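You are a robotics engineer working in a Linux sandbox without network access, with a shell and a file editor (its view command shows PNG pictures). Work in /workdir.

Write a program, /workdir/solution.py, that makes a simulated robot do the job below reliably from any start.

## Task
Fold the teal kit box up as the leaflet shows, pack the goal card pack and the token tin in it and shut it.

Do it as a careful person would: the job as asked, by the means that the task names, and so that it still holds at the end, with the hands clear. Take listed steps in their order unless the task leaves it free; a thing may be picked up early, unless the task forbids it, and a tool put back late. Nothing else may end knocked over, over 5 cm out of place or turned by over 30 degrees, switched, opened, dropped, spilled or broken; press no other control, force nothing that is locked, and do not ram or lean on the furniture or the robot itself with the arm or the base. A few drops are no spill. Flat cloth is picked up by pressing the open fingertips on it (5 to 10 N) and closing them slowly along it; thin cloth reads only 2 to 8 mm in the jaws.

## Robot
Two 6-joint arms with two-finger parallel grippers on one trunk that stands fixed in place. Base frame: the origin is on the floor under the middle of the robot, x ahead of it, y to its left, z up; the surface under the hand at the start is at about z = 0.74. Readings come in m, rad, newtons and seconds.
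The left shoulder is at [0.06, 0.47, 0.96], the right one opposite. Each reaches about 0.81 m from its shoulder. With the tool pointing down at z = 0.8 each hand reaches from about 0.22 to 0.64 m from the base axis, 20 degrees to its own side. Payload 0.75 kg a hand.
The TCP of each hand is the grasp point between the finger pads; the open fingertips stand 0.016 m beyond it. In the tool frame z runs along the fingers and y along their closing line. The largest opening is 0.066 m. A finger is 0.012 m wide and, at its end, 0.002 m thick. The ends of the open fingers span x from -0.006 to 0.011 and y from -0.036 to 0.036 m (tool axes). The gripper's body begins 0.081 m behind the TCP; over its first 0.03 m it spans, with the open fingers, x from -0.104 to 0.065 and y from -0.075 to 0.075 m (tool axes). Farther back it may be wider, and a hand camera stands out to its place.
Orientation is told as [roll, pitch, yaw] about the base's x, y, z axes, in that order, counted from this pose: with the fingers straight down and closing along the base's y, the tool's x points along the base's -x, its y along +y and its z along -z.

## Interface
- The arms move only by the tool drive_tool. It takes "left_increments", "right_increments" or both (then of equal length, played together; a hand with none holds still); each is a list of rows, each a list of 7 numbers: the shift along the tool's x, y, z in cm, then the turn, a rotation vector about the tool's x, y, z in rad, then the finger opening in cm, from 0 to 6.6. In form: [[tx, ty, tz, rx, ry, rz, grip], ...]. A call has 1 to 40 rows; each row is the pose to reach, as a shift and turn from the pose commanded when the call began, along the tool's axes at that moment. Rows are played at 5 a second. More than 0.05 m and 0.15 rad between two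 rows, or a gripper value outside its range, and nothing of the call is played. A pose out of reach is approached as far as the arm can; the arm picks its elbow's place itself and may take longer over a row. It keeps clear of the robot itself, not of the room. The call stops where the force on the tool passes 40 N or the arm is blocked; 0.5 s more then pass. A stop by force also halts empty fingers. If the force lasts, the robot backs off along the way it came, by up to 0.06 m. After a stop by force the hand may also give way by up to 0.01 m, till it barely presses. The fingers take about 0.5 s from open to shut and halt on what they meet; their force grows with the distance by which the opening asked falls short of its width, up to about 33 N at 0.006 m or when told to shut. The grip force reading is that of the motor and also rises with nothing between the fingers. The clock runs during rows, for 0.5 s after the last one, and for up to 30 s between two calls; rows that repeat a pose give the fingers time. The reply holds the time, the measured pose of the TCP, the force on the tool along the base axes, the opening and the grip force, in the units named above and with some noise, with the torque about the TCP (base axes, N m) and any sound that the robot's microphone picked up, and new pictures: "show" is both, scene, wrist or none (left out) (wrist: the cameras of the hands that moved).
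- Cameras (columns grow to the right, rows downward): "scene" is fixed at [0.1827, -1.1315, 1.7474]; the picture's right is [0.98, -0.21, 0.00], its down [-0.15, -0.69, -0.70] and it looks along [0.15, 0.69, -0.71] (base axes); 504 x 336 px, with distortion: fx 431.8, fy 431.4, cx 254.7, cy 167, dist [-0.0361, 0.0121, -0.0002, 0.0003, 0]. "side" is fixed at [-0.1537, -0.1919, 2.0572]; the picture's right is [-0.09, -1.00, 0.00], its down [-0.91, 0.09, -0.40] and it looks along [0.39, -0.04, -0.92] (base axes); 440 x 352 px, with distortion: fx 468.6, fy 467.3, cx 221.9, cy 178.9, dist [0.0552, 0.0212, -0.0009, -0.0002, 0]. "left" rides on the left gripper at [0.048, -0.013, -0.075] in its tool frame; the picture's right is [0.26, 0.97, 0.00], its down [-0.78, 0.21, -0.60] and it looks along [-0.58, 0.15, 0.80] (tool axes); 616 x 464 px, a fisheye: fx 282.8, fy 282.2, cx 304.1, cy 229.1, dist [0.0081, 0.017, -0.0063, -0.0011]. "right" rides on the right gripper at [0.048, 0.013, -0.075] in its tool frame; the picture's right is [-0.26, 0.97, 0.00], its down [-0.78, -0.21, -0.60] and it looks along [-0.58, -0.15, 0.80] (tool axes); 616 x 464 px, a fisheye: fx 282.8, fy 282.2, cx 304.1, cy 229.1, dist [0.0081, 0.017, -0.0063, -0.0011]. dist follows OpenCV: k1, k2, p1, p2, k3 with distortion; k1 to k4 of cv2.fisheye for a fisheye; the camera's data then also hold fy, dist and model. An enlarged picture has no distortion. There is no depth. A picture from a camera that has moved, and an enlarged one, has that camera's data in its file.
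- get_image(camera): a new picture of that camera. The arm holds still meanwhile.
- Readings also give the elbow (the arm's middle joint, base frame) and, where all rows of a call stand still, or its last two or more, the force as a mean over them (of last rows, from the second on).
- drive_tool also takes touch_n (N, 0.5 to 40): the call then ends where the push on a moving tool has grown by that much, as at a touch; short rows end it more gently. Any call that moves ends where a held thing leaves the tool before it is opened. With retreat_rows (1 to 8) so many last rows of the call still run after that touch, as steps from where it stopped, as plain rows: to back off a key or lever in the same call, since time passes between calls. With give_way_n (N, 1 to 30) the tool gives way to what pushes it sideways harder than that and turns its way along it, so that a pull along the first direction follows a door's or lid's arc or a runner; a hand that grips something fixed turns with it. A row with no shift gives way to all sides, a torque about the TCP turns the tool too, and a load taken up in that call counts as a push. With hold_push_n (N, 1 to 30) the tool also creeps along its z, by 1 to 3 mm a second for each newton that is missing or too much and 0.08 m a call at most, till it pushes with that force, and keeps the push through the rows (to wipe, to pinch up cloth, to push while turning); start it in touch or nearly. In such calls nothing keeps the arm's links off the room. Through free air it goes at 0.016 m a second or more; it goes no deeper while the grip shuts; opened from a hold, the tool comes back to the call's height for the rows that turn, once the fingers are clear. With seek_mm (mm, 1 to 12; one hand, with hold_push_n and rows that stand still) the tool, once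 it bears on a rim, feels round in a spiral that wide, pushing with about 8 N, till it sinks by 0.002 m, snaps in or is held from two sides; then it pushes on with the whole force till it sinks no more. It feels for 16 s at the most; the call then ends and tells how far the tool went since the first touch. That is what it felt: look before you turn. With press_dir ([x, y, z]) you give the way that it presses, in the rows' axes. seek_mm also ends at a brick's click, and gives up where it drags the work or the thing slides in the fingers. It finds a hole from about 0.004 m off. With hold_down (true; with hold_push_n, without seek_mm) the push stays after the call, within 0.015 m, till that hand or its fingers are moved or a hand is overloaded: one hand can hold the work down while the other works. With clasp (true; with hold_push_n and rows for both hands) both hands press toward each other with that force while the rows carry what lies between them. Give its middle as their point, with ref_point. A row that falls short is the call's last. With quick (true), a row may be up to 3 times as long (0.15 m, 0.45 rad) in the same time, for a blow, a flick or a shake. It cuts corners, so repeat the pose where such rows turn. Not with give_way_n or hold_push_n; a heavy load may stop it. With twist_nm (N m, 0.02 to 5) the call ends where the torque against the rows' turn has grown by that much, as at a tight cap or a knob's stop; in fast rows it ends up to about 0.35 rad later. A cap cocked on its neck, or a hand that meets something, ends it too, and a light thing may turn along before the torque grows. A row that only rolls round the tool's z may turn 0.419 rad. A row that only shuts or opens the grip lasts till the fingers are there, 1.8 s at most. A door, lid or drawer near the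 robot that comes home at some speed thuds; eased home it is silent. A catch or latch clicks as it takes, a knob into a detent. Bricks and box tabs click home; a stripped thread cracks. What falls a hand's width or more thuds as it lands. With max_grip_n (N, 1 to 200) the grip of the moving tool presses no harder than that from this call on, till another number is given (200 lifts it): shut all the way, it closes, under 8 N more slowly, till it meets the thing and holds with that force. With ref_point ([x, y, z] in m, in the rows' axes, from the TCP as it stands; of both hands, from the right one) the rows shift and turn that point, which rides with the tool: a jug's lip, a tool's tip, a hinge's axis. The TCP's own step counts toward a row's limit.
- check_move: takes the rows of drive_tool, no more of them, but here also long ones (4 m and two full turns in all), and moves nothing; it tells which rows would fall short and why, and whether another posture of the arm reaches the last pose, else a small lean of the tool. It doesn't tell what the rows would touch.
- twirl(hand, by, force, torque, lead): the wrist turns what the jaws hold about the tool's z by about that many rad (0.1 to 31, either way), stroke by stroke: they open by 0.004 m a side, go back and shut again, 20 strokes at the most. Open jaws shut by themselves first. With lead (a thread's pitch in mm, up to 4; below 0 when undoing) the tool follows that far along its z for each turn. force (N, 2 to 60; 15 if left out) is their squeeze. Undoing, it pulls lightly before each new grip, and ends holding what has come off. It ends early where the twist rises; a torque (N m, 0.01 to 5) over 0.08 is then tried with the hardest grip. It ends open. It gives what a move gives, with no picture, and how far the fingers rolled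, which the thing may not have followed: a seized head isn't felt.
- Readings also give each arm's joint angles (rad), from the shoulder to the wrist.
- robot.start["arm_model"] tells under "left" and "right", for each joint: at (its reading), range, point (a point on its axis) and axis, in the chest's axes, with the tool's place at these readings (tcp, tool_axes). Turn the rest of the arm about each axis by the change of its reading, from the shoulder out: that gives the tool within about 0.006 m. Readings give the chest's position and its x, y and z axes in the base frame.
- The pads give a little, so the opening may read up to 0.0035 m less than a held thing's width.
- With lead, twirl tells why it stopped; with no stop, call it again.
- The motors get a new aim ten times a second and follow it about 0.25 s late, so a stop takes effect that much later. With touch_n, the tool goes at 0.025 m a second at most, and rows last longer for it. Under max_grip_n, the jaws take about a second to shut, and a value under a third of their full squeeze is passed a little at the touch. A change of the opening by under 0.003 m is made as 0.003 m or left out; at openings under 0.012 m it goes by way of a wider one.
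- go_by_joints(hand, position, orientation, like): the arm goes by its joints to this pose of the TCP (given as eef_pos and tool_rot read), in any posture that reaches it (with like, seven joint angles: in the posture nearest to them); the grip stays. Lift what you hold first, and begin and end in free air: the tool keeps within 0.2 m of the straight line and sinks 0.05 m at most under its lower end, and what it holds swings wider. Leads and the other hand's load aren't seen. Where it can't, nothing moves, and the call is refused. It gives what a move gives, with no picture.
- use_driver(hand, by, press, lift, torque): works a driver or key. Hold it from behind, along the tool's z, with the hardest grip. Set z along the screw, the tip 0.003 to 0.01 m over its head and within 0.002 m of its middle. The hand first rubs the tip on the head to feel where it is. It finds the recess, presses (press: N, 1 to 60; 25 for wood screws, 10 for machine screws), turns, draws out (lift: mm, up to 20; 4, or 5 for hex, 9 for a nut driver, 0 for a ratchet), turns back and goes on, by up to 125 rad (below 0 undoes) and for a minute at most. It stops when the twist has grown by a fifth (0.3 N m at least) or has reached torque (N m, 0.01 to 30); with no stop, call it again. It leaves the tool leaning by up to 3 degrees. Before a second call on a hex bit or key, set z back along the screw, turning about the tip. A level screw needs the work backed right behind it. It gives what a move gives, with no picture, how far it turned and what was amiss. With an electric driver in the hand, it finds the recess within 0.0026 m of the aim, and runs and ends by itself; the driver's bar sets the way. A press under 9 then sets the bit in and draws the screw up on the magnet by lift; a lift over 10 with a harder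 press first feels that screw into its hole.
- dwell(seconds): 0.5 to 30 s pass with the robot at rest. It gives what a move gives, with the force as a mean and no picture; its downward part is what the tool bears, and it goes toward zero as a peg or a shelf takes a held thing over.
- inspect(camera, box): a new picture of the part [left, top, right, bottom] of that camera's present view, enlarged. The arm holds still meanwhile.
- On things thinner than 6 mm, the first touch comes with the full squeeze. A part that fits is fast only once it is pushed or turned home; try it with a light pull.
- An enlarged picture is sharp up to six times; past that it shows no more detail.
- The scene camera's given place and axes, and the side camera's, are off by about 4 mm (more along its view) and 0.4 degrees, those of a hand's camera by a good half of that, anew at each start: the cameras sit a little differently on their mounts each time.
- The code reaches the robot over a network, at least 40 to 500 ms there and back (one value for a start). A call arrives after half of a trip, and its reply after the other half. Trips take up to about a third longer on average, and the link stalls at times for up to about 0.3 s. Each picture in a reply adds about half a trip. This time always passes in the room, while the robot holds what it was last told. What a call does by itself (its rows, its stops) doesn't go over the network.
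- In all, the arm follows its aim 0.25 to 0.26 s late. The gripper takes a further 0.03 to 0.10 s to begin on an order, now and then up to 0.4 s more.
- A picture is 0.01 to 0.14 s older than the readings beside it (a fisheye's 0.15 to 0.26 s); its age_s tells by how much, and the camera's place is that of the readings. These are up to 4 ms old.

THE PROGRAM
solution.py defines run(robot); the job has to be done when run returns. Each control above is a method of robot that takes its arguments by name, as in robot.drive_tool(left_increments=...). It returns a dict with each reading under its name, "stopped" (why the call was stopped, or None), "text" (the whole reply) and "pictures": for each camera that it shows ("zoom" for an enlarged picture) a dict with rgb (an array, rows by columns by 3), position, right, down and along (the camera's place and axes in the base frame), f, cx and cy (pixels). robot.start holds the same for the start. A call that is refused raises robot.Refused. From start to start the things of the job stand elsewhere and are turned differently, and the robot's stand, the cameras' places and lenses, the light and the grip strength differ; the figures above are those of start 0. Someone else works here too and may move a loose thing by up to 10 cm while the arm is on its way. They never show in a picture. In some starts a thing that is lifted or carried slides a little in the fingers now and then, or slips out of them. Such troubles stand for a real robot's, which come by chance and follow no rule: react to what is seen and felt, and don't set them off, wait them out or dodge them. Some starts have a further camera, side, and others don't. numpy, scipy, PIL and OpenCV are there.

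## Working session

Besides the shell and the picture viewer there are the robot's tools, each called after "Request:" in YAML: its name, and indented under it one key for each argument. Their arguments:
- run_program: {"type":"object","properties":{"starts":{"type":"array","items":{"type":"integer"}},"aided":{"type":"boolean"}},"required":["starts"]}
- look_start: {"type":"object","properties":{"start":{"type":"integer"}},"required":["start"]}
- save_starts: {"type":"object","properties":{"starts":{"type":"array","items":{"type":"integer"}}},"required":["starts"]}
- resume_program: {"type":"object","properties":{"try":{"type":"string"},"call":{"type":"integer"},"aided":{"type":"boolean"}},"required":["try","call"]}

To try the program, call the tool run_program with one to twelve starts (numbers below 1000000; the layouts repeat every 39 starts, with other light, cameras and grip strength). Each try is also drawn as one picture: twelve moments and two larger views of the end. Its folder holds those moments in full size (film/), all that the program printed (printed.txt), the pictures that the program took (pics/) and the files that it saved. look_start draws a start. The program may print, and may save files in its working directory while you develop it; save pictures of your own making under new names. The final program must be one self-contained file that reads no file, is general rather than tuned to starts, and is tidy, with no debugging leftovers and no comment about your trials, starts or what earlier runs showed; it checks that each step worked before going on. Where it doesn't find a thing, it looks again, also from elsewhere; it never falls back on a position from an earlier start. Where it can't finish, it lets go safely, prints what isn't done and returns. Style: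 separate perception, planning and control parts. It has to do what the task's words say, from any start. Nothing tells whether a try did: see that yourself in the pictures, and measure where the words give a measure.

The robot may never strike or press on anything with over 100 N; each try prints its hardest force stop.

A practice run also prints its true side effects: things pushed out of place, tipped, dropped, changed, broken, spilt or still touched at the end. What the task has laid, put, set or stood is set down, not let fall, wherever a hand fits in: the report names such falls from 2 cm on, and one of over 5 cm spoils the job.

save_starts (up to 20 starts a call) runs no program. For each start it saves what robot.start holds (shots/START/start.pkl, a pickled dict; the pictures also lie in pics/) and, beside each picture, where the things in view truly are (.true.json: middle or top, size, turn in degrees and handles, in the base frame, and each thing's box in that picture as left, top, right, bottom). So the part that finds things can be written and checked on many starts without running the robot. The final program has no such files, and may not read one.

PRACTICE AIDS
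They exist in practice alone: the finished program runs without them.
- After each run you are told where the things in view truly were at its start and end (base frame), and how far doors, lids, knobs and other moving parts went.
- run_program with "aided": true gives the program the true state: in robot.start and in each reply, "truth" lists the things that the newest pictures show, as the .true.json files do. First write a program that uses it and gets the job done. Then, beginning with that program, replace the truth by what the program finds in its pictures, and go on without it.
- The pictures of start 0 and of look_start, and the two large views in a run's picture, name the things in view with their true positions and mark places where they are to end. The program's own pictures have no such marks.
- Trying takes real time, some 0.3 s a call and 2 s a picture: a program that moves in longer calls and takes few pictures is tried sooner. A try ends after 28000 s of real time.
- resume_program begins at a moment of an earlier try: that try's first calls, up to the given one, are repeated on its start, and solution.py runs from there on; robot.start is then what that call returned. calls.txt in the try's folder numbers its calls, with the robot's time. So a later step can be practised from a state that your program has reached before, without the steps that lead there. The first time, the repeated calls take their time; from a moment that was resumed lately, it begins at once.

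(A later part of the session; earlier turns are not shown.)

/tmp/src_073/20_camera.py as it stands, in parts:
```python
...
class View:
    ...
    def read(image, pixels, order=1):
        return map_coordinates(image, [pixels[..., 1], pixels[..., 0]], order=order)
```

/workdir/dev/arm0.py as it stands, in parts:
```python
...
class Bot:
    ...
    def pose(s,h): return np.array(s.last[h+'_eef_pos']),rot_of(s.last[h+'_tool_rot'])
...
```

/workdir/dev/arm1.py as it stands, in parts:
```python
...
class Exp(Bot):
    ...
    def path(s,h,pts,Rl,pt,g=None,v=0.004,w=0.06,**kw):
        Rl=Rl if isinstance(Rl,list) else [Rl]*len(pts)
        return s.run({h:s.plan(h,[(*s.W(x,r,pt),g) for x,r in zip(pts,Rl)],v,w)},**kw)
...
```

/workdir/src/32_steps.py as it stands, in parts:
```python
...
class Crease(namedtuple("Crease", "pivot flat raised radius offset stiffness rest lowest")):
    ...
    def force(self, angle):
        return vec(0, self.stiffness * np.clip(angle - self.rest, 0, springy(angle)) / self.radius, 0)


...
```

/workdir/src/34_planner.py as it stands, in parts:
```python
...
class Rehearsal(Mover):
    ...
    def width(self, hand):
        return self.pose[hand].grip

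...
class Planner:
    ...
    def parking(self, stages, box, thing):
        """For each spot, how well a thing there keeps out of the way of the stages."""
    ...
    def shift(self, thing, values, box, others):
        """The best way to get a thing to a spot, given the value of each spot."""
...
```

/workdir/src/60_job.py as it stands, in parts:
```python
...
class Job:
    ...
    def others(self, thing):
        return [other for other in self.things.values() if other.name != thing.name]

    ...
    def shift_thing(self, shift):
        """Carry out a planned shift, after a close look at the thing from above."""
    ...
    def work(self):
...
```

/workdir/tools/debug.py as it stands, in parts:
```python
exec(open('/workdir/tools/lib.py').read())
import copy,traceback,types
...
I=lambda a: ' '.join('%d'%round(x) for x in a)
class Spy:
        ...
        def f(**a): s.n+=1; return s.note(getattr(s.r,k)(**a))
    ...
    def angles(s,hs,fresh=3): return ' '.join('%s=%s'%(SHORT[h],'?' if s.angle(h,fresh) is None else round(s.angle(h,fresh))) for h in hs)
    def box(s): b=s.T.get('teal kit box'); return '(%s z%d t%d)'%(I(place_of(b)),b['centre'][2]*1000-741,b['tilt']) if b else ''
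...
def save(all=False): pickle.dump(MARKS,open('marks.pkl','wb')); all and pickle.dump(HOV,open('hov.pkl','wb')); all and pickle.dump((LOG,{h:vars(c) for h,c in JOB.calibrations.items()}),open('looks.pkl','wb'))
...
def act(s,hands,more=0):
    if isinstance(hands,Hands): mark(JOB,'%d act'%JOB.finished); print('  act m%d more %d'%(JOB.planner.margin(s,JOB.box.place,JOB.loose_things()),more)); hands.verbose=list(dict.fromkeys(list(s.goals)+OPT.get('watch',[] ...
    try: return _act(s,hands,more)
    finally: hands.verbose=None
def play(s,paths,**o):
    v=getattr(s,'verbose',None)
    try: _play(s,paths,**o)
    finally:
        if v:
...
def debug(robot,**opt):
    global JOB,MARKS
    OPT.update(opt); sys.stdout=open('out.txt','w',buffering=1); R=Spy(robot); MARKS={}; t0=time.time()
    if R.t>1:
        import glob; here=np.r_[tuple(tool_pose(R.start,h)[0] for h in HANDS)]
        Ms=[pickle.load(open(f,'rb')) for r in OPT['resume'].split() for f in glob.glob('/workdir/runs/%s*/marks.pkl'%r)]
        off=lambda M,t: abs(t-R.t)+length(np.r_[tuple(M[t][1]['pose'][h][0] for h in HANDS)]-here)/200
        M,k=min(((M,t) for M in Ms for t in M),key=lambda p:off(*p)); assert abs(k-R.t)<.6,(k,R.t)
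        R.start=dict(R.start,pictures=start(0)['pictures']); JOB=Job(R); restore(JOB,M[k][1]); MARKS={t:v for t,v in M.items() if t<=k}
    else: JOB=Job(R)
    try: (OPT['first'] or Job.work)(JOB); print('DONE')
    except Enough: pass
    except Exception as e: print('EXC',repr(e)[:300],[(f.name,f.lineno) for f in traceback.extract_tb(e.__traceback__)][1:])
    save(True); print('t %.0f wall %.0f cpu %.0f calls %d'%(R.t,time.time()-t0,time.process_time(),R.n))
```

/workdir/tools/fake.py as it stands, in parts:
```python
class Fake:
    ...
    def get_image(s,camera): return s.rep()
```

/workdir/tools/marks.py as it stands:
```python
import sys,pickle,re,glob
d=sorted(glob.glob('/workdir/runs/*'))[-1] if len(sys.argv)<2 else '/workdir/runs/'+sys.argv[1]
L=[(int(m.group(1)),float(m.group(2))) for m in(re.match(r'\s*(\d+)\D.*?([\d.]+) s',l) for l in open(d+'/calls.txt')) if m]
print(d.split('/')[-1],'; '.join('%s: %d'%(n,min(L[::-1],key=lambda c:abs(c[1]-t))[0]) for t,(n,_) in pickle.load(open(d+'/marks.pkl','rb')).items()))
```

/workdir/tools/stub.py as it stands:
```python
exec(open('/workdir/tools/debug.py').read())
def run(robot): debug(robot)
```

```bash
cd /workdir; sed -n '/^8 lock/,$p' runs/078_start16/out.txt | cut -c1-210 | head -75; echo; sed -n '/^2 raise/,$p' runs/078_start9/out.txt | cut -c1-200
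```

```text
8 lock the front wall
  slide to (362 104 -15)
  hover 91>96 d8
  896 see (360 103 -15) moved (-2 -1 0) true(358 105 -15 z1 t0) s89
  slide to (360 103 -15)
  921 see (355 104 -15) moved (-4 1 0) true(354 106 -15 z1 t0) s88
  slide to (355 104 -15)
  946 see (354 102 -15) moved (-1 -2 0) true(353 105 -15 z1 t0) Ns=83/82 s86
  act m-6 more 0
   ! 1006.9 left hand out of reach, approached as far as the arm can: row 1 (row 1: the arm would meet the robot's body; short by 0.007 m and 0.017 rad)
Trying again: the robot could not follow a move
   heard 1010.6 click, click
   ! 1016.4 right hand out of reach, approached as far as the arm can: row 12 (row 12: the arm is stretched; short by 0.008 m and 0.0 rad)
  1026 see (355 102 -15) moved (1 -1 0) true(353 105 -15 z1 t0) fw=89/89 wt=86/80 iw=93/98 s89
  act m-5 more 0
   ! 1043.8 left hand out of reach, approached as far as the arm can: row 1 (row 1: the arm would meet the robot's body; short by 0.004 m and 0.017 rad)
Trying again: the robot could not follow a move
   ! 1052.6 right hand out of reach, approached as far as the arm can: row 9 (row 9: the arm is stretched; short by 0.009 m and 0.0 rad)
  1062 see (353 91 -19) moved (-2 -10 -4) true(351 95 -19 z1 t0) fw=89/89 wt=86/92 iw=94/86 s89
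  token tin left grip p27 (496 160 210)>(520 -20 240) m3
  1099 see (352 92 -19) moved (0 1 0) true(351 96 -19 z1 t0) s89
   now (523 -18 0) own (197 -50 0) true (520 -15 86) z0
  slide to (370 102 -18)
  hover 90>97 d55
  1124 see (370 101 -18) moved (0 -1 0) true(368 105 -18 z1 t0) s90
  act m2 more 0
   ! 1140.8 left hand out of reach, approached as far as the arm can: row 2 (row 2: the arm would meet the robot's body; short by 0.006 m and 0.017 rad)
Trying again: the robot could not follow a move
   ! 1149.4 right hand out of reach, approached as far as the arm can: row 9 (row 9: joint 2 at its end (1 is at the shoulder); short by 0.007 m and 0.0 rad)
  1160 see (366 97 -18) moved (-4 -5 0) true(364 100 -18 z1 t0) fw=89/89 wt=86/93 iw=93/86 s89
9 turn in the near wing
  slide to (320 -46 -30)
  hover 86>93 d10
  1189 see (319 -45 -30) moved (-1 1 0) true(318 -41 -30 z1 t0) s90
  act m21 more 0
  1236 see (327 -49 -26) moved (8 -5 4) true(326 -45 -26 z1 t0) Nw=98/97 s87
10 turn in the far wing
  slide to (362 -60 18)
  1262 see (362 -58 18) moved (0 2 0) true(360 -54 18 z1 t0) s85
  act m25 more 0
  hover 81>87 d10
  1308 see (360 -58 17) moved (-2 0 -1) true(358 -54 17 z1 t0) Fw=99/98 s82
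11 turn in the flap
  act m26 more 0
  1351 see (361 -58 18) moved (1 0 1) true(359 -54 17 z1 t0) flap=61/60 s81
12 raise the back wall
  slide to (348 -46 0)
  hover 84>93 d15
  1376 see (346 -45 0) moved (-2 1 0) true(345 -41 0 z1 t0) s80
  act m28 more 0
  1418 see (339 -89 6) moved (-7 -44 6) true(338 -86 6 z0 t0) bw=43/38 lid=23/29 s86
13 pack the box
  slide to (306 24 6)
  hover 77>85 d25
  1446 see (343 -66 29) moved (37 -90 23) true(351 -83 28 z0 t0) bw=44/28 flap=46/57 Fw=100/79 s81
  1452 see (344 -69 28) moved (1 -2 0) true(351 -83 28 z0 t0) bw=43/28 flap=63/57 Fw=92/79 s86
  slide to (306 24 6)
  hover 81>95 d40
Trying again: the box has moved
  1479 see (352 -86 28) moved (9 -18 0) true(351 -83 28 z0 t0) bw=37/28 flap=24/57 Fw=100/79 s87
  slide to (306 24 6)
  hover 86>92 d50
  1505 see (306 22 6) moved (0 -2 0) true(303 27 6 z0 t0) bw=33/28 flap=28/57 Fw=93/79 s79
  goal card pack right grip p0 (327 -337 -27)>(333 25 6) m17
  1542 see (305 22 6) moved (0 0 0) true(303 27 6 z0 t0) flap=28/57 Fw=79/79 s72
   now (337 29 7) own (32 3 0) true (335 33 7) z3
  token tin left grip p27 (522 -19 240)>(268 18 126) m3
  1578 see (305 22 6) moved (0 0 0) true(303 27 6 z0 t0) flap=28/57 s69
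   now (264 18 0) own (-42 1 0) true (262 21 -27) z3
14 shut the lid
  act m19 more 0
   keys 1611.1 [('stopped in row 2 (left hand)', 'the force on the tool passed its limit at 40 N (the readings')]
Trying again: stopped in row 2 (left hand): the force on the tool passed its limit at 40 N (the readings are from after the stop); the commanded pose is now the measured one
  1630 see (316 1 2) moved (11 -21 -5) true(314 4 2 z0 t0) bw=-8/44 lid=91/31 flap=45/65 Fw=71/78 s66
  act m34 more 0

2 raise the near side
  goal card pack left grip p27 (501 1 240)>(480 0 240) m-13
  375 see (298 147 -23) moved (0 0 0) true(301 147 -23 z1 t0) s95
   now (484 -1 59) own (230 -65 0) true (487 -1 -120) z0
  slide to (292 178 -12)
  402 see (291 179 -12) moved (-1 1 0) true(294 179 -12 z1 t0) s95
  slide to (292 178 -12)
  428 see (292 177 -12) moved (0 -1 0) true(295 177 -12 z1 t0) s95
  slide to (292 178 -12)
  454 see (289 178 -12) moved (-3 0 0) true(293 178 -12 z1 t0) s95
  slide to (292 178 -12)
  hover 93>99 d10
  479 see (290 178 -12) moved (-2 0 0) true(293 178 -12 z1 t0) s96
  slide to (292 178 -12)
  505 see (290 179 -12) moved (-2 1 0) true(293 179 -12 z1 t0) s95
  slide to (292 178 -12)
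  530 see (291 178 -12) moved (-1 0 0) true(294 178 -12 z1 t0) s95
  slide to (292 178 -12)
  hover 93>99 d10
  556 see (291 178 -12) moved (-1 0 0) true(295 178 -12 z1 t0) s95
EXC Trouble('there is no room to raise the near side') [('work', 236), ('g', 59), ('fold', 194), ('prepare', 184), ('make_room', 174)]
t 556 wall 647 cpu 74 calls 172
```

```bash
cd /workdir; for s in 3 4 5 8 10 15; do echo "== $s"; sed -n '/^1 raise/,/^3 turn/p' runs/078_start$s/out.txt | grep -A1 -B1 "Trying again: stopped" | cut -c1-150; done; grep -n "" runs/078_start4/calls.txt | sed -n 118,132p | cut -c1-200
```

```text
== 3
   keys 434.4 [('stopped in row 2 (right hand)', 'the force on the tool passed its limit at 40 N (the readings')]
Trying again: stopped in row 2 (right hand): the force on the tool passed its limit at 40 N (the readings are from after the stop); the commanded pose
  454 see (398 -4 25) moved (20 14 7) true(401 -2 24 z1 t0) Ns=83/82 Nbe=5/-6 s89
== 4
   keys 423.1 [('stopped in row 3 (right hand)', 'the force on the tool passed its limit at 40 N (the readings')]
Trying again: stopped in row 3 (right hand): the force on the tool passed its limit at 40 N (the readings are from after the stop); the commanded pose
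  440 see (437 79 20) moved (20 13 7) true(436 78 20 z1 t0) Ns=82/81 Nbe=4/-6 s89
== 5
   keys 304.0 [('stopped in row 3 (right hand)', 'the force on the tool passed its limit at 40 N (the readings')]
Trying again: stopped in row 3 (right hand): the force on the tool passed its limit at 40 N (the readings are from after the stop); the commanded pose
  323 see (291 124 -36) moved (-12 -8 -3) true(291 118 -37 z1 t0) Fs=85/84 Ffe=8/-9 Fbe=0/-10 s95
--
   keys 428.2 [('stopped in row 2 (right hand)', 'the force on the tool passed its limit at 40 N (the readings')]
Trying again: stopped in row 2 (right hand): the force on the tool passed its limit at 40 N (the readings are from after the stop); the commanded pose
  446 see (400 35 26) moved (20 18 8) true(398 27 25 z1 t0) Ffe=8/-9 Ns=84/83 Nbe=5/-6 s90
== 8
   keys 424.1 [('stopped in row 3 (right hand)', 'the force on the tool passed its limit at 40 N (the readings')]
Trying again: stopped in row 3 (right hand): the force on the tool passed its limit at 40 N (the readings are from after the stop); the commanded pose
  442 see (412 38 26) moved (21 14 8) true(415 38 25 z1 t0) Ns=82/81 Nbe=6/-5 s91
== 10
   keys 342.5 [('stopped in row 3 (right hand)', 'the force on the tool passed its limit at 40 N (the readings')]
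Trying again: stopped in row 3 (right hand): the force on the tool passed its limit at 40 N (the readings are from after the stop); the commanded pose
  361 see (409 40 26) moved (21 17 8) true(410 44 26 z1 t0) Ns=81/81 Nbe=4/-5 s91
== 15
   keys 292.7 [('stopped in row 3 (left hand)', 'the force on the tool passed its limit at 40 N (the readings')]
Trying again: stopped in row 3 (left hand): the force on the tool passed its limit at 40 N (the readings are from after the stop); the commanded pose 
  309 see (435 75 19) moved (15 10 7) true(429 76 19 z1 t0) Ns=66/65 s94
118:118 394.8 s drive_tool
119:119 399.0 s drive_tool
120:120 402.6 s drive_tool
121:121 405.3 s drive_tool
122:122 409.7 s drive_tool
123:123 411.1 s drive_tool
124:124 412.5 s drive_tool
125:125 413.8 s drive_tool
126:126 415.2 s drive_tool
127:127 416.4 s drive_tool
128:128 417.7 s drive_tool
129:129 419.0 s drive_tool
130:130 420.4 s drive_tool
131:131 421.7 s drive_tool
132:132 423.1 s drive_tool
```

```bash
cd /workdir; python3 - <<'E'
import sys; sys.path.insert(0,'/workdir/tools'); from sub import sub
sub('tools/debug.py',"""    finally:
        if v:
            R=s.robot;""","""    finally:
        R=s.robot; TR.write('%d %.1f %s '%(R.n,R.t,next((f.name for f in traceback.extract_stack()[::-1] if f.name not in('play','move','go','travel','approach','g','<lambda>')),''))+' '.join('%s(%s)e(%s)f(%s)w%d F(%s)g%d'%(h[0],I(s.aim(h)),I(s.tip(h)-s.aim(h)),I(s.pose[h].force@s.work.axes),s.width(h),I(vec(*s.reply[h+'_force'])@s.work.axes),s.reply[h+'_finger_force']) for h in paths)+(' STOP '+s.reply['stopped'][:32] if s.reply.get('stopped') else '')+'\\n')
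        if v:
            R=s.robot;""")
sub('tools/debug.py',"    global JOB,MARKS\n","    global JOB,MARKS,TR\n    TR=open('trace.txt','w',buffering=1)\n")
E
cat > solution.py <<'E'
exec(open('/workdir/tools/debug.py').read())
def quiet(job):
    st=STAGES[job.finished]; job.hands.work=job.box
    try: st.act(job.hands,0)
    except Trouble as t:
        print(t); r=job.hands.robot.get_image(camera='scene'); job.hands.robot.get_image(camera='left'); job.hands.robot.get_image(camera='right'); print(job.hands.robot.box(),job.hands.robot.angles(HINGES))
def run(robot): debug(robot,resume='078',first=quiet)
E
cat tools/last.sh
```

```text
#!/bin/bash
d=$(ls -d /workdir/runs/* | tail -1); cat $d/out.txt; tail -5 $d/printed.txt
```

Request:
resume_program:
  try: "078_start4"
  call: 117
  aided: true

```text
start 4: the program ran to its end; ended at 428 s after 18 calls; force stops 1, the hardest at 40 N; side effects: kit box left side is still touched; picture: runs/079_start4/film.png
truly, at the start (base frame, m): teal kit box middle [0.291, 0.011, 0.741], turned 30.0 degrees; goal card pack middle [0.482, -0.078, 0.749], turned 2.0 degrees; teal kit box inside top [0.29, 0.012, 0.743], turned 30.0 degrees; token tin middle [0.456, 0.125, 0.749], turned -113.0 degrees; teal kit box right back ear middle [0.337, 0.144, 0.741], turned to 0.0 degrees (shut 90.0, open 0.0); teal kit box right side middle [0.383, 0.063, 0.741], turned to 0.0 degrees (shut 90.0, open 0.0); teal kit box back wall middle [0.245, 0.092, 0.741], turned to -0.0 degrees (shut 90.0, open 0.0); teal kit box right lid wing middle [0.283, 0.218, 0.741], turned to 0.0 degrees (shut 90.0, open 0.0); teal kit box lid middle [0.202, 0.169, 0.741], turned to 0.0 degrees (shut 90.0, open 0.0);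 teal kit box wall top middle [0.35, -0.092, 0.741], turned to 0.0 degrees (shut 90.0, open 0.0); teal kit box inner wall middle [0.362, -0.113, 0.741], turned to 0.0 degrees (shut 90.0, open 0.0); teal kit box front wall middle [0.337, -0.07, 0.741], turned to -0.0 degrees (shut 90.0, open 0.0); teal kit box left front ear middle [0.247, -0.124, 0.741], turned to -0.0 degrees (shut 90.0, open 0.0); teal kit box right front ear middle [0.43, -0.02, 0.741], turned to -0.0 degrees (shut 90.0, open 0.0); teal kit box left back ear middle [0.154, 0.039, 0.741], turned to 0.0 degrees (shut 90.0, open 0.0); teal kit box left side middle [0.199, -0.041, 0.741], turned to 0.0 degrees (shut 90.0, open 0.0)
truly, at the end (base frame, m): teal kit box middle [0.42, 0.077, 0.741], turned 13.0 degrees; goal card pack middle [0.317, -0.342, 0.749], turned -1.0 degrees; teal kit box inside top [0.42, 0.079, 0.743], turned 13.0 degrees; token tin middle [0.311, -0.44, 0.749], turned -53.0 degrees; teal kit box left front ear middle [0.372, -0.031, 0.76], turned to -14.6 degrees (shut 90.0, open 0.0); teal kit box right side middle [0.505, 0.098, 0.763], turned to 80.8 degrees (shut 90.0, open 0.0); teal kit box left side middle [0.355, 0.062, 0.755], turned to 141.5 degrees (shut 90.0, open 0.0); teal kit box back wall middle [0.398, 0.168, 0.741], turned to 0.0 degrees (shut 90.0, open 0.0); teal kit box front wall middle [0.442, -0.014, 0.742], turned to 0.1 degrees (shut 90.0, open 0.0); teal kit box wall top middle [0.447, -0.038, 0.742], turned to 0.1 degrees (shut 90.0, open 0.0); teal kit box right back ear middle [0.487, 0.188, 0.762], turned to -8.1 degrees (shut 90.0, open 0.0); teal kit box inner wall middle [0.453, -0.062, 0.742], turned to 1.0 degrees (shut 90.0, open 0.0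); teal kit box left back ear middle [0.329, 0.15, 0.76], turned to -17.2 degrees (shut 90.0, open 0.0); teal kit box right front ear middle [0.529, 0.005, 0.762], turned to -5.1 degrees (shut 90.0, open 0.0); teal kit box lid middle [0.379, 0.249, 0.765], turned to 20.7 degrees (shut 90.0, open 0.0); teal kit box right lid wing middle [0.471, 0.274, 0.766], turned to 0.1 degrees (shut 90.0, open 0.0)
truly, parts that move: teal kit box right back ear turns from 90 (shut) to 0 (open) degrees: 0 at the start, -23 to 1.4 on the way, -8.1 at the end; teal kit box right side turns from 90 (shut) to 0 (open) degrees: 0 at the start, 0 to 144.4 on the way, 80.8 at the end; teal kit box back wall turns from 90 (shut) to 0 (open) degrees: -0 at the start, -2.7 to 0.8 on the way, 0 at the end; teal kit box right lid wing turns from 90 (shut) to 0 (open) degrees: 0 at the start, 0 to 0.1 on the way, 0.1 at the end; teal kit box lid turns from 90 (shut) to 0 (open) degrees: 0 at the start, 0 to 29.6 on the way, 20.7 at the end; teal kit box wall top turns from 90 (shut) to 0 (open) degrees: 0 at the start, 0 to 0.7 on the way, 0.1 at the end; teal kit box inner wall turns from 90 (shut) to 0 (open) degrees: 0 at the start, 0 to 1.7 on the way, 1 at the end; teal kit box front wall turns from 90 (shut) to 0 (open) degrees: -0 at the start, -3.1 to 0.4 on the way, 0.1 at the end
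```

```bash
cd /workdir; cat runs/079_start4/trace.txt; cat runs/079_start4/out.txt | cut -c1-200; ls runs/079_start4/pics | tail -5; python3 - <<'E'
from PIL import Image
import glob
fs=sorted(glob.glob('/workdir/runs/079_start4/pics/*.png'))[-3:]
ims=[Image.open(f).convert('RGB') for f in fs]; print(fs)
W=sum(i.width for i in ims); o=Image.new('RGB',(W,464)); x=0
for i in ims: o.paste(i,(x,0)); x+=i.width
o.save('/workdir/view/a.png')
E
```

```text
1 398.2 fold_side l(0 140 110)e(-1 0 0)f(0 0 0)w0 F(1 -1 3)g25 r(-143 -94 110)e(0 1 2)f(0 0 0)w63 F(6 3 -4)g0
2 402.4 reach_under l(0 154 7)e(-1 1 -1)f(0 0 -2)w0 F(0 -2 3)g25
3 405.9 reach_under r(-122 -58 8)e(1 1 1)f(0 0 0)w63 F(-4 -3 4)g0
4 408.7 reach_under l(0 140 75)e(1 0 2)f(0 0 0)w0 F(0 -1 -6)g26
5 413.0 fold_side l(29 24 2)e(-2 1 -2)f(0 0 -21)w51 F(3 -6 20)g0
6 414.4 swing r(-115 -58 8)e(-7 3 -3)f(1 0 3)w64 F(-11 -5 0)g2 l(29 24 2)e(-2 3 -2)f(-1 0 -21)w51 F(1 -2 20)g0
7 415.8 swing r(-112 -58 16)e(-5 2 -3)f(4 0 3)w64 F(-5 1 -11)g2 l(29 24 2)e(-2 3 -2)f(-2 0 -21)w51 F(4 -2 21)g0
8 417.1 swing r(-108 -58 22)e(2 2 1)f(5 -1 4)w64 F(-7 0 -9)g1 l(29 24 2)e(-1 3 -2)f(-2 0 -21)w51 F(3 -1 20)g0
9 418.5 swing r(-102 -58 27)e(1 1 -1)f(4 -3 5)w64 F(-5 3 -12)g1 l(29 24 2)e(-1 3 -2)f(-2 1 -21)w51 F(5 -5 20)g0
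10 419.6 swing r(-95 -58 31)e(4 -2 1)f(4 -4 5)w59 F(-11 -3 1)g1 l(29 24 2)e(-1 3 -2)f(-2 2 -21)w51 F(3 -5 18)g0
11 421.0 swing r(-87 -58 33)e(4 -1 3)f(3 -4 3)w51 F(-12 -4 4)g0 l(29 24 2)e(-1 3 -2)f(-2 2 -21)w51 F(2 -4 20)g0
12 422.3 swing r(-80 -58 32)e(0 1 1)f(3 -3 0)w45 F(-13 -3 7)g0 l(29 24 2)e(-1 4 -1)f(-2 2 -21)w51 F(2 -3 22)g0
13 423.6 swing r(-72 -58 30)e(6 -7 0)f(3 -3 -2)w45 F(-12 -7 10)g0 l(29 24 2)e(-1 4 -2)f(-1 2 -21)w51 F(-1 -2 20)g0
14 425.0 swing r(-65 -58 27)e(2 -5 2)f(2 -2 -4)w45 F(-16 -10 18)g0 l(29 24 2)e(-1 5 -2)f(-1 1 -21)w51 F(-1 1 22)g0
15 426.6 swing r(-60 -58 21)e(1 -2 8)f(2 1 -8)w45 F(-1 -1 5)g0 l(29 24 2)e(3 8 -2)f(-1 0 -21)w51 F(-3 3 1)g0 STOP stopped in row 3 (right hand): t
  act m29 more 0
   keys 426.6 [('stopped in row 3 (right hand)', 'the force on the tool passed its limit at 40 N (the readings')]
stopped in row 3 (right hand): the force on the tool passed its limit at 40 N (the readings are from after the stop); the commanded pose is now the measured one
(420 77 13 z0 t0) fw=0 wt=0 iw=1 bw=0 lid=21 flap=? Fs=81 Ffe=-5 Fbe=-8 Fw=0 Ns=142 Nfe=-15 Nbe=-17 Nw=?
DONE
t 427 wall 55 cpu 5 calls 18
169_scene.png
170_left.json
170_left.png
171_right.json
171_right.png
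['/workdir/runs/079_start4/pics/169_scene.png', '/workdir/runs/079_start4/pics/170_left.png', '/workdir/runs/079_start4/pics/171_right.png']
```

View /workdir/view/a.png

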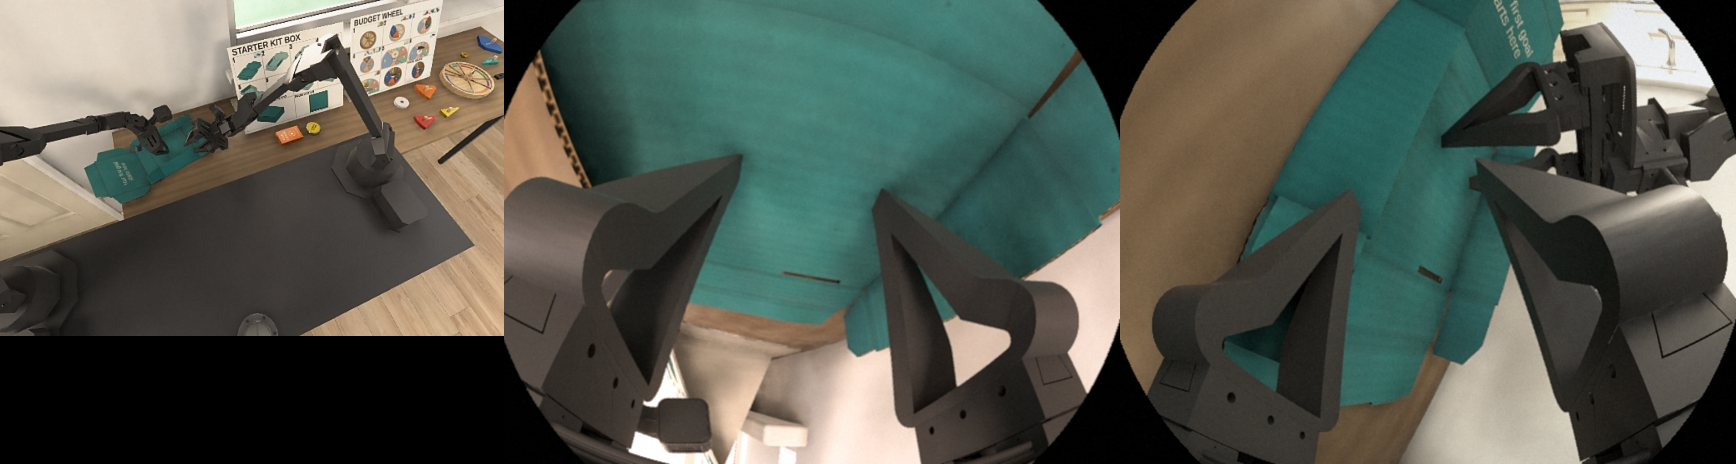

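```bash
cd /workdir; sed -n '1,18p' runs/078_start3/out.txt | cut -c1-150; python3 tools/marks.py 078_start3 | cut -c1-200; python3 tools/marks.py 078_start16 | cut -c500-900;  python3 tools/marks.py 078_start10 | cut -c500-900; cat > solution.py <<'E'
exec(open('/workdir/tools/debug.py').read())
def quiet(job):
    st=STAGES[job.finished]; job.hands.work=job.box
    try: st.act(job.hands,0)
    except Trouble as t: print(t)
    job.hands.robot.get_image(camera='scene'); print(job.hands.robot.box(),job.hands.robot.angles(HINGES))
def run(robot): debug(robot,resume='078',first=quiet)
E
```

```text
37 room 642 278 432 -210 box 325 2 -13 (329 3 -13 z0 t0) (510 -21 37) (522 135 0)
0 crease the lid
  goal card pack right press p50 (510 -21 217)>(580 -140 180) m7
  77 see (325 1 -13) moved (0 -1 0) true(329 3 -13 z0 t0) s96
   now (512 -26 35) own (188 14 0) true (516 -26 -147) z0
  goal card pack left press p50 (512 -26 215)>(580 0 210) m0
  106 see (325 1 -13) moved (0 0 0) true(329 3 -13 z0 t0) s96
   now (522 -29 40) own (198 13 0) true (526 -28 -144) z0
  goal card pack right press p50 (522 -29 220)>(580 -140 180) m-1
  135 see (326 1 -13) moved (0 0 0) true(329 3 -13 z0 t0) s96
   now (526 -35 34) own (204 9 0) true (530 -34 -148) z0
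  goal card pack left press p50 (526 -35 214)>(580 0 210) m-9
  163 see (325 1 -13) moved (0 0 0) true(329 3 -13 z0 t0) s96
   now (528 -38 42) own (206 6 0) true (531 -37 -139) z0
  goal card pack right press p50 (528 -38 222)>(580 -140 180) m-9
  192 see (325 1 -13) moved (0 0 0) true(329 3 -13 z0 t0) s96
   now (531 -41 36) own (210 3 0) true (534 -41 -145) z0
  slide to (334 66 -12)
078_start3 0 shift: 11; 0 shift: 20; 0 shift: 29; 0 shift: 38; 0 shift: 47; 0 act: 65; 1 raise the far side: 72; 1 act: 81; 1 act: 101; 2 raise the near side: 118; 2 act: 124; 3 act: 148; 4 turn in th
turn in the far wing: 393; 10 act: 399; 11 act: 418; 12 raise the back wall: 433; 12 act: 439; 13 pack the box: 452; 13 shift: 475; 13 shift: 484; 14 act: 493; 14 act: 513; 14 act: 536; 14 act: 560; 14 shift: 588; 14 act: 597
t: 353; 13 pack the box: 366; 13 shift: 378; 13 shift: 387; 14 act: 397
```

```bash
cd /workdir; python3 tools/marks.py 078_start10 | grep -o "12 raise.*13 pack"; cat >> solution.py <<'E'
def quiet(job):
    if job.finished==0:
        OPT['verbose']=('slide',); OPT['forces']=1; OPT['watch']=[]
        thing=job.things[PACK.name]; sh=job.planner.shift(thing,job.planner.parking(STAGES,job.box,thing),job.box,job.others(thing)); job.shift_thing(sh); return
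    st=STAGES[job.finished]; job.hands.work=job.box
    try: st.act(job.hands,0)
    except Trouble as t: print(t)
    job.hands.robot.get_image(camera='scene'); print(job.hands.robot.box(),job.hands.robot.angles(HINGES))
E
```

```text
12 raise the back wall: 334; 12 act: 340; 12 act: 353; 13 pack
```

Request:
resume_program:
  try: "078_start3"
  call: 11
  aided: true

```text
start 3: the program ran to its end; ended at 69 s after 9 calls; force stops 0; side effects: none; picture: runs/080_start3/film.png
truly, at the start (base frame, m): teal kit box middle [0.329, 0.003, 0.741], turned -13.0 degrees; goal card pack middle [0.513, -0.021, 0.749], turned -144.0 degrees; teal kit box inside top [0.329, 0.005, 0.743], turned -13.0 degrees; token tin middle [0.527, 0.134, 0.749], turned -116.0 degrees; teal kit box lid middle [0.37, 0.18, 0.741], turned to 0.0 degrees (shut 90.0, open 0.0); teal kit box right front ear middle [0.41, -0.114, 0.741], turned to -0.0 degrees (shut 90.0, open 0.0); teal kit box back wall middle [0.35, 0.094, 0.741], turned to -0.0 degrees (shut 90.0, open 0.0); teal kit box right lid wing middle [0.464, 0.161, 0.741], turned to 0.0 degrees (shut 90.0, open 0.0); teal kit box wall top middle [0.302, -0.112, 0.741], turned to -0.0 degrees (shut 90.0, open 0.0); teal kit box lid flap middle [0.389, 0.261, 0.741], turned to 0.0 degrees (shut 90.0, open 0.0); teal kit box inner wall middle [0.297, -0.136, 0.741], turned to 0.0 degrees (shut 90.0, open 0.0); teal kit box front wall middle [0.308, -0.088, 0.741], turned to -0.0 degrees (shut 90.0, open 0.0); teal kit box right back ear middle [0.452, 0.069, 0.741], turned to 0.0 degrees (shut 90.0, open 0.0); teal kit box left lid wing middle [0.277, 0.204, 0.741], turned to 0.0 degrees (shut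 90.0, open 0.0); teal kit box right side middle [0.432, -0.021, 0.741], turned to 0.0 degrees (shut 90.0, open 0.0); teal kit box left back ear middle [0.247, 0.117, 0.741], turned to 0.0 degrees (shut 90.0, open 0.0)
truly, at the end (base frame, m): teal kit box middle [0.329, 0.003, 0.741], turned -13.0 degrees; goal card pack middle [0.518, -0.026, 0.749], turned -149.0 degrees; teal kit box inside top [0.329, 0.005, 0.743], turned -13.0 degrees; token tin middle [0.527, 0.134, 0.749], turned -116.0 degrees; teal kit box lid middle [0.37, 0.18, 0.741], turned to 0.0 degrees (shut 90.0, open 0.0); teal kit box right front ear middle [0.41, -0.114, 0.741], turned to -0.0 degrees (shut 90.0, open 0.0); teal kit box front wall middle [0.308, -0.088, 0.741], turned to -0.0 degrees (shut 90.0, open 0.0); teal kit box wall top middle [0.302, -0.112, 0.741], turned to -0.0 degrees (shut 90.0, open 0.0); teal kit box back wall middle [0.35, 0.094, 0.741], turned to -0.0 degrees (shut 90.0, open 0.0); teal kit box inner wall middle [0.297, -0.136, 0.741], turned to 0.0 degrees (shut 90.0, open 0.0); teal kit box right lid wing middle [0.464, 0.161, 0.741], turned to 0.0 degrees (shut 90.0, open 0.0); teal kit box left lid wing middle [0.277, 0.204, 0.741], turned to 0.0 degrees (shut 90.0, open 0.0); teal kit box lid flap middle [0.389, 0.261, 0.741], turned to 0.0 degrees (shut 90.0, open 0.0); teal kit box right side middle [0.432, -0.021, 0.741], turned to 0.0 degrees (shut 90.0, open 0.0); teal kit box right back ear middle [0.452, 0.069, 0.741], turned to 0.0 degrees (shut 90.0, open 0.0); teal kit box left back ear middle [0.247, 0.117, 0.741], turned to 0.0 degrees (shut 90.0, open 0.0)
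truly, parts that move: teal kit box lid turns from 90 (shut) to 0 (open) degrees: 0 at the start, 0 to 0 on the way, 0 at the end; teal kit box right front ear turns from 90 (shut) to 0 (open) degrees: -0 at the start, -0 to -0 on the way, -0 at the end; teal kit box back wall turns from 90 (shut) to 0 (open) degrees: -0 at the start, -0 to -0 on the way, -0 at the end; teal kit box right lid wing turns from 90 (shut) to 0 (open) degrees: 0 at the start, 0 to 0 on the way, 0 at the end; teal kit box wall top turns from 90 (shut) to 0 (open) degrees: -0 at the start, -0 to -0 on the way, -0 at the end; teal kit box lid flap turns from 90 (shut) to 0 (open) degrees: 0 at the start, 0 to 0 on the way, 0 at the end; teal kit box inner wall turns from 90 (shut) to 0 (open) degrees: 0 at the start, 0 to 0 on the way, 0 at the end; teal kit box front wall turns from 90 (shut) to 0 (open) degrees: -0 at the start, -0 to -0 on the way, -0 at the end
```

Request:
resume_program:
  try: "078_start16"
  call: 439
  aided: true

```text
start 16: the program ran to its end; ended at 1414 s after 12 calls; force stops 0; side effects: none; picture: runs/081_start16/film.png
truly, at the start (base frame, m): teal kit box middle [0.263, -0.002, 0.741], turned 32.0 degrees; goal card pack middle [0.485, 0.02, 0.749], turned -40.0 degrees; teal kit box inside top [0.263, -0.001, 0.743], turned 32.0 degrees; token tin middle [0.48, 0.189, 0.749], turned 50.0 degrees; teal kit box front wall middle [0.313, -0.081, 0.741], turned to -0.0 degrees (shut 90.0, open 0.0); teal kit box wall top middle [0.327, -0.102, 0.741], turned to -0.0 degrees (shut 90.0, open 0.0); teal kit box inner wall middle [0.34, -0.122, 0.741], turned to 0.0 degrees (shut 90.0, open 0.0); teal kit box right front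 ear middle [0.404, -0.026, 0.741], turned to -0.0 degrees (shut 90.0, open 0.0); teal kit box right side middle [0.353, 0.055, 0.741], turned to 0.0 degrees (shut 90.0, open 0.0); teal kit box left front ear middle [0.225, -0.139, 0.741], turned to -0.0 degrees (shut 90.0, open 0.0); teal kit box left side middle [0.174, -0.059, 0.741], turned to 0.0 degrees (shut 90.0, open 0.0); teal kit box back wall middle [0.213, 0.077, 0.741], turned to -0.0 degrees (shut 90.0, open 0.0); teal kit box right back ear middle [0.303, 0.133, 0.741], turned to 0.0 degrees (shut 90.0, open 0.0); teal kit box right lid wing middle [0.246, 0.205, 0.741], turned to 0.0 degrees (shut 90.0, open 0.0); box leaflet middle [0.477, -0.369, 0.873], turned -92.0 degrees; teal kit box lid middle [0.166, 0.151, 0.741], turned to -0.0 degrees (shut 90.0, open 0.0)
truly, at the end (base frame, m): teal kit box middle [0.335, -0.09, 0.741], turned 7.0 degrees; goal card pack middle [0.324, -0.335, 0.749], turned -29.0 degrees; teal kit box inside top [0.334, -0.089, 0.743], turned 7.0 degrees; token tin middle [0.52, -0.015, 0.749], turned 86.0 degrees; teal kit box wall top middle [0.343, -0.158, 0.784], turned to 92.8 degrees (shut 90.0, open 0.0); teal kit box inner wall middle [0.343, -0.154, 0.763], turned to 86.2 degrees (shut 90.0, open 0.0); teal kit box front wall middle [0.344, -0.162, 0.763], turned to 89.3 degrees (shut 90.0, open 0.0); teal kit box right front ear middle [0.4, -0.151, 0.763], turned to 89.5 degrees (shut 90.0, open 0.0); teal kit box right side middle [0.418, -0.08, 0.763], turned to 89.7 degrees (shut 90.0, open 0.0); teal kit box left front ear middle [0.287, -0.165, 0.763], turned to 89.5 degrees (shut 90.0, open 0.0); teal kit box left side middle [0.251, -0.101, 0.763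], turned to 89.6 degrees (shut 90.0, open 0.0); teal kit box right back ear middle [0.385, -0.014, 0.763], turned to 87.3 degrees (shut 90.0, open 0.0); teal kit box lid flap middle [0.312, 0.09, 0.882], turned to 60.9 degrees (shut 90.0, open 0.0); teal kit box left back ear middle [0.267, -0.03, 0.763], turned to 89.7 degrees (shut 90.0, open 0.0); teal kit box back wall middle [0.323, 0.0, 0.75], turned to 24.2 degrees (shut 90.0, open 0.0); teal kit box right lid wing middle [0.394, 0.057, 0.825], turned to 98.1 degrees (shut 90.0, open 0.0)
truly, parts that move: teal kit box front wall turns from 90 (shut) to 0 (open) degrees: -0 at the start, -1.9 to 90.7 on the way, 89.3 at the end; teal kit box wall top turns from 90 (shut) to 0 (open) degrees: -0 at the start, -0.2 to 93.7 on the way, 92.8 at the end; teal kit box inner wall turns from 90 (shut) to 0 (open) degrees: 0 at the start, 0 to 125.9 on the way, 86.2 at the end; teal kit box right front ear turns from 90 (shut) to 0 (open) degrees: -0 at the start, -22.5 to 155 on the way, 89.5 at the end; teal kit box right side turns from 90 (shut) to 0 (open) degrees: 0 at the start, 0 to 145.1 on the way, 89.7 at the end; teal kit box left front ear turns from 90 (shut) to 0 (open) degrees: -0 at the start, -16.2 to 154.4 on the way, 89.5 at the end; teal kit box left side turns from 90 (shut) to 0 (open) degrees: 0 at the start, 0 to 144.6 on the way, 89.6 at the end; teal kit box back wall turns from 90 (shut) to 0 (open) degrees: -0 at the start, -2.6 to 44.8 on the way, 24.2 at the end
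```

```bash
cd /workdir; cat runs/080_start3/out.txt | cut -c1-200; cat runs/081_start16/trace.txt; cat runs/081_start16/out.txt | tail -3; python3 - <<'E'
from PIL import Image
import glob
fs=sorted(glob.glob('/workdir/runs/080_start3/pics/*.png'))[-12:]; print([f[-14:] for f in fs])
E
```

```text
  goal card pack right press p50 (510 -21 217)>(580 -140 180) m7
  68 see (326 1 -13) moved (0 -1 0) true(329 3 -13 z0 t0) s96
   now (514 -27 34) own (190 14 0) true (518 -26 -149) z0
DONE
t 68 wall 24 cpu 5 calls 9
1 1385.3 raise_back_wall l(0 310 130)e(-1 -2 0)f(0 0 0)w0 F(1 0 3)g17 r(0 -72 115)e(-2 1 0)f(0 0 0)w65 F(1 1 3)g0
2 1390.2 raise_back_wall l(0 215 20)e(-1 0 0)f(0 0 0)w0 F(-3 2 4)g18 r(0 -62 45)e(2 -1 -2)f(0 0 -15)w65 F(1 1 16)g0
3 1397.4 raise_back_wall l(0 116 10)e(3 1 0)f(0 -3 0)w0 F(-4 9 4)g17
4 1398.7 strain l(0 109 11)e(6 4 0)f(0 -2 2)w0 F(-3 10 3)g18 r(0 -62 45)e(2 -2 -3)f(0 1 -15)w65 F(-1 -4 18)g0
5 1400.3 strain l(0 103 18)e(8 5 -1)f(0 -4 2)w0 F(2 11 -6)g18 r(0 -62 45)e(2 -2 -3)f(0 1 -15)w65 F(-2 -4 18)g0
6 1401.9 strain l(0 95 25)e(9 3 4)f(-1 -4 2)w0 F(2 10 -3)g17 r(0 -62 45)e(2 -2 -3)f(0 1 -15)w65 F(-4 -5 17)g0
7 1403.6 strain l(0 85 32)e(-22 -19 7)f(-2 -6 -1)w0 F(-2 2 -2)g17 r(0 -62 45)e(-5 -5 -14)f(0 2 -15)w65 F(2 1 3)g0
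8 1405.5 strain l(0 73 34)e(-12 -8 -2)f(0 -4 -3)w0 F(-4 6 4)g17 r(0 -62 45)e(-6 -5 -15)f(0 2 -15)w65 F(-1 0 3)g0
9 1406.6 strain l(0 71 34)e(-4 -2 -2)f(0 -1 -2)w0 F(-3 4 3)g18 r(0 -62 45)e(-7 -5 -15)f(0 2 -15)w65 F(1 0 0)g0
10 1410.4 raise_back_wall l(0 150 35)e(-1 0 0)f(0 0 0)w0 F(4 -3 -6)g18 r(0 -62 45)e(-4 -9 -17)f(0 0 -15)w65 F(-1 -1 1)g0
11 1413.6 raise_back_wall l(0 250 200)e(-1 0 1)f(0 0 0)w0 F(-1 -2 -5)g17 r(0 -62 115)e(1 1 2)f(0 0 0)w65 F(0 2 -4)g0
(335 -90 7 z0 t0) fw=89 wt=93 iw=86 bw=24 lid=? flap=61 Fs=90 Ffe=90 Fbe=87 Fw=98 Ns=90 Nfe=90 Nbe=90 Nw=?
DONE
t 1414 wall 41 cpu 5 calls 12
['s/016_left.png', '/016_right.png', 's/017_left.png', '/017_right.png', 's/027_left.png', '/027_right.png', 's/028_left.png', '/028_right.png']
```

```bash
cd /workdir; cat runs/080_start3/trace.txt; cat tools/clear.py | head -40
```

```text
1 45.8 action l(-43 -393 215)e(0 0 1)f(0 0 0)w66 F(-2 6 2)g0 r(25 -14 93)e(-1 -1 0)f(0 0 0)w66 F(6 3 2)g0
2 50.0 slide r(0 0 18)e(0 -5 -1)f(0 0 -15)w29 F(0 0 19)g0
3 54.5 slide r(12 141 18)e(11 -42 -20)f(0 5 -15)w29 F(9 -10 14)g0
4 55.9 slide r(12 141 18)e(10 -37 -21)f(-1 6 -15)w29 F(11 -11 14)g0
5 57.2 slide r(12 141 18)e(10 -28 -21)f(-2 7 -15)w29 F(1 -14 13)g0
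6 58.5 slide r(12 141 18)e(10 -9 -21)f(-2 8 -15)w29 F(4 -8 9)g0
7 61.8 slide r(12 141 93)e(1 2 -5)f(0 0 0)w30 F(-5 -1 -4)g0
8 66.0 attempt l(292 152 215)e(0 0 0)f(0 0 0)w66 F(-3 6 -2)g0 r(292 -108 215)e(0 -1 0)f(0 0 0)w66 F(6 7 1)g0
9 68.5 attempt l(359 152 215)e(1 -2 0)f(0 0 0)w66 F(-3 3 0)g0 r(359 -108 215)e(0 1 0)f(0 0 0)w66 F(-5 -6 -1)g0
"""dry run of all stages with the dense hand model: hand-hand (true and commanded) and body-box clearances"""
exec(open('/workdir/tools/lib.py').read()); exec(open('/workdir/tools/fake.py').read())
sys.path.insert(0,'/workdir/dev'); import model
n=int(sys.argv[1]); only=list(map(int,sys.argv[2:])); R=Fake(n); J=Job(R); H=J.hands; J.room=room0(n); P=Planner(J.room); box=Box(place_of(truth0(n)['teal kit box']))
for h in HANDS: H.reset(h)
H.approach=H.travel; H.missing=lambda h: np.zeros(3); H.tip=H.aim; _play=H.play; worst={}; import copy
I=lambda a:' '.join('%d'%x for x in a)
def cloud(p): return {k:v@p.axes.T+p.tcp for k,v in model.hand(p.grip).items()}
def play(paths,**o):
    cnt=max(map(len,paths.values())); W=Walls(box).tree if box.outline()[:,2].max()>750 else None
    full={h:paths[h]+paths[h][-1:]*(cnt-len(paths[h])) for h in paths}; cm={h:copy.deepcopy(H.arms[h]).commands(full[h])[1:] if h in paths else [H.arms[h].command]*cnt for h in HANDS}
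    for i in sorted({*range(0,cnt,2),cnt-1}):
        X={h:cloud(full[h][i] if h in paths else H.pose[h]) for h in HANDS}; A={h:np.vstack(list(x.values()))[::2] for h,x in X.items()}; C={h:np.vstack(list(cloud(cm[h][i]).values()))[::2] for h in HANDS}
        d={'hands':cKDTree(A[LEFT]).query(A[RIGHT],distance_upper_bound=40)[0].min(),'cmd':cKDTree(C[LEFT]).query(C[RIGHT],distance_upper_bound=40)[0].min()}
        for h in paths:
            d[h[0]+'-room']=J.room.clearance(A[h]).min()+12; d[h[0]+'-table']=X[h]['body'][:,2].min()-TABLE; d[h[0]+'-body']=body_clearance(C[h]).min()+15
            if W: d[h[0]+'-box']=W.query(X[h]['body'],distance_upper_bound=40)[0].min()
        dd,j=cKDTree(C[LEFT]).query(C[RIGHT],distance_upper_bound=40); m=dd.argmin()
        if dd[m]<min(12,worst.get('cmd',(99,))[0]): worst['at']=[I((q-cm[h][i].tcp)@cm[h][i].axes) for h,q in((LEFT,C[LEFT][j[m]]),(RIGHT,C[RIGHT][m]))]+[I(box.to_own(C[RIGHT][m]))]
        dd,j=cKDTree(A[LEFT]).query(A[RIGHT],distance_upper_bound=40); m=dd.argmin()
        if dd[m]<min(12,worst.get('hands',(99,))[0]): worst['tat']=[I((q-p.tcp)@p.axes)+'@'+I(box.to_own(p.tcp)) for p,q in(((full[h][i] if h in paths else H.pose[h]),q) for h,q in((LEFT,A[LEFT][j[m]]),(RIGHT,A[RIGHT][m])))]
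        for k,v in d.items():
            if v<min(18,worst.get(k,(99,))[0]): worst[k]=(round(v),R.n-n0,i)
    _play(paths,**o)
H.play=play
for i,st in enumerate(STAGES):
    worst={}; n0=R.n; t=R.t
    if not P.suits(st,box.place,[]): box=box.moved(P.station(STAGES[i:],box,[]))
    if st.goals and(not only or i in only):
        H.work=GROUND; H.travel(**nodding(box,-9)); H.travel(**nodding(box,9)); n0=R.n; H.work=box; st.act(H); box=st.expected(box); H.work=GROUND; H.travel(**nodding(box,-9))
        print(i,st.name,box.place,'%.0fs'%(R.t-t),worst)
    box=st.expected(box)
```

```bash
cd /workdir; grep -B3 -A3 "pack has moved" runs/078*/out.txt | cut -c1-170; grep -h -B2 -A1 "box has moved" runs/078*/out.txt | cut -c1-120; cat tools/flow.py | head -50
```

```text
runs/078_start15/out.txt-  hover 68>79 d12
runs/078_start15/out.txt-  1005 see (305 35 1) moved (-1 -3 1) true(299 36 0 z0 t0) s83
runs/078_start15/out.txt-  goal card pack right grip p0 (362 -322 -90)>(332 36 -179) m18
runs/078_start15/out.txt:Trying again: the goal card pack has moved
runs/078_start15/out.txt-  1025 see (305 35 1) moved (0 0 0) true(299 36 0 z0 t0) s83
runs/078_start15/out.txt-   now (363 -322 -91) own (54 -358 0) true (356 -322 90) z0
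runs/078_start15/out.txt-  goal card pack right grip p0 (363 -322 89)>(332 36 1) m9
  slide to (306 38 0)
  hover 62>78 d30
Trying again: the box has moved
  980 see (348 -125 1) moved (0 1 0) true(342 -124 1 z0 t0) lid=30/31 s83
--
  slide to (306 24 6)
  hover 81>95 d40
Trying again: the box has moved
  1479 see (352 -86 28) moved (9 -18 0) true(351 -83 28 z0 t0) bw=37/28 flap=24/57 Fw=100/79 s87
--
  slide to (418 66 12)
  hover 80>96 d18
Trying again: the box has moved
  317 see (318 111 -31) moved (0 0 0) true(317 110 -30 z1 t0) s94
--
  slide to (348 80 -30)
  hover 78>95 d18
Trying again: the box has moved
  637 see (445 8 6) moved (0 0 0) true(444 8 6 z1 t0) s92
--
  slide to (306 24 6)
  hover 79>93 d56
Trying again: the box has moved
  1297 see (365 -54 -4) moved (0 1 0) true(363 -54 -4 z0 t0) s81
--
  slide to (370 80 -21)
  hover 85>96 d18
Trying again: the box has moved
  782 see (302 28 -5) moved (0 0 0) true(300 21 -5 z1 t0) s90
--
  slide to (306 24 6)
  hover 78>90 d29
Trying again: the box has moved
  1214 see (339 -85 -4) moved (0 0 0) true(335 -91 -4 z0 t0) s85
"""planner flow with ideal execution"""
exec(open('/workdir/tools/lib.py').read()); exec(open('/workdir/tools/fake.py').read())
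import os
I=lambda a:' '.join('%d'%round(x) for x in a)
for n in map(int,sys.argv[1:]):
    J=Job(Fake(n)); J.room=room0(n); P=J.planner=Planner(J.room); J.box=Box(place_of(truth0(n)['teal kit box'])); J.things={t.name:t for t in things0(n)}; out=[]; t0=time.time(); rng=np.random.default_rng(n)
    def slide_box(place,options=None):
        holds,place=P.box_move(options or holds_on_box(J.box),J.box,place,J.loose_things())
        sw=carried(J.box.moved((0,0,0)).outline()[::2],between_places(J.box.place,place,10)[1:]); d=min([99]+[t.distance(sw).min() for t in J.loose_things()]); dr=J.room.clearance(sw).min()+12
        m=min(Demand.of_hold(h,J.box,dragging(J.box,h,place)).margins(between_places(J.box.place,place,20),J.room,J.loose_things()).min() for h in holds)
        if os.environ.get('H') and m<0:
            for h in holds:
                D=Demand.of_hold(h,J.box,dragging(J.box,h,place)); pa=between_places(J.box.place,place,30); tn=about(2,pa[:,2])[:,None]
                print(' ',I(J.box.place),'>',I(place),h.hand,I(h.way.at),h.way.axes[:,2].round(1),'reach',I(np.min([reach_margin(k,carried(t,pa),tn@a).min(1) for k,(t,a) in D.poses.items()],0)),'| body',I(body_clearance(carried(D.commanded,pa)).min(1)),'| room',I(J.room.clearance(carried(D.cloud,pa)).min(1)),'| th',I(D.among(np.full(len(pa),50.),pa,J.loose_things())))
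        out.append('>'+('(sw%d)'%d if d<3 else '')+('(RM%d)'%dr if dr<8 else '')+('(h%d)'%m if m<2 else '')); b=J.box.moved(place+rng.normal(0,1,3)*(2,2,.7)); J.things.update({t.name:t.riding(J.box,b) for t in J.things.values() if J.packed(t)}); J.box=b
    def shift_thing(x):
        m=P.on_the_way(x.thing,x.hold,Demand.of_hold(x.hold,x.thing),x.place,J.box,J.others(x.thing)); out.append('[%s%s%s%s%s]'%(x.thing.name[0],x.hold.hand[0],'g' if x.hold.grips else 'p','m%d'%m if m<3 else '','' if x.base else ' '+I(x.place[:2]/10))); J.things[x.thing.name]=x.thing.moved(x.place,x.base)
    _st=shift_thing
    def shift_thing(x):
        D=Demand.of_hold(x.hold,x.thing); path=P.route(x.thing.place,x.place,J.box,J.others(x.thing))[::2,:3]
        if os.environ.get('V') and x.base: print(' box',I(J.box.place),x.thing.name[0],I(x.thing.place),'own',I(J.box.to_own(x.thing.origin)[:2]),'>',I(x.place),'z',x.hold.way.axes[:,2].round(2),'\n   room',I(D.margins(path,J.room)),'| walls',I(D.among(np.full(len(path),50.),path,[Walls(J.box,50)])),'| thing',I(J.room.clearance(carried(x.thing.moved((0,0,0)).outline(),path)).min(1)))
        _st(x)
    J.slide_box,J.shift_thing=slide_box,shift_thing
    try:
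        for i,st in enumerate(STAGES):
            if st.goals:
                J.prepare(STAGES[i:]); m=P.margin(st,J.box.place,J.loose_things())
                out.append(' %d%s'%(i,':m%d'%m if m<8 else '')); J.box=st.expected(J.box)
            else: out.append(' pack'); J.pack(STAGES[i:])
    except Trouble as e: out.append('FAIL '+str(e))
    print(n,''.join(out),'%.0fs'%(time.time()-t0),flush=True)
```

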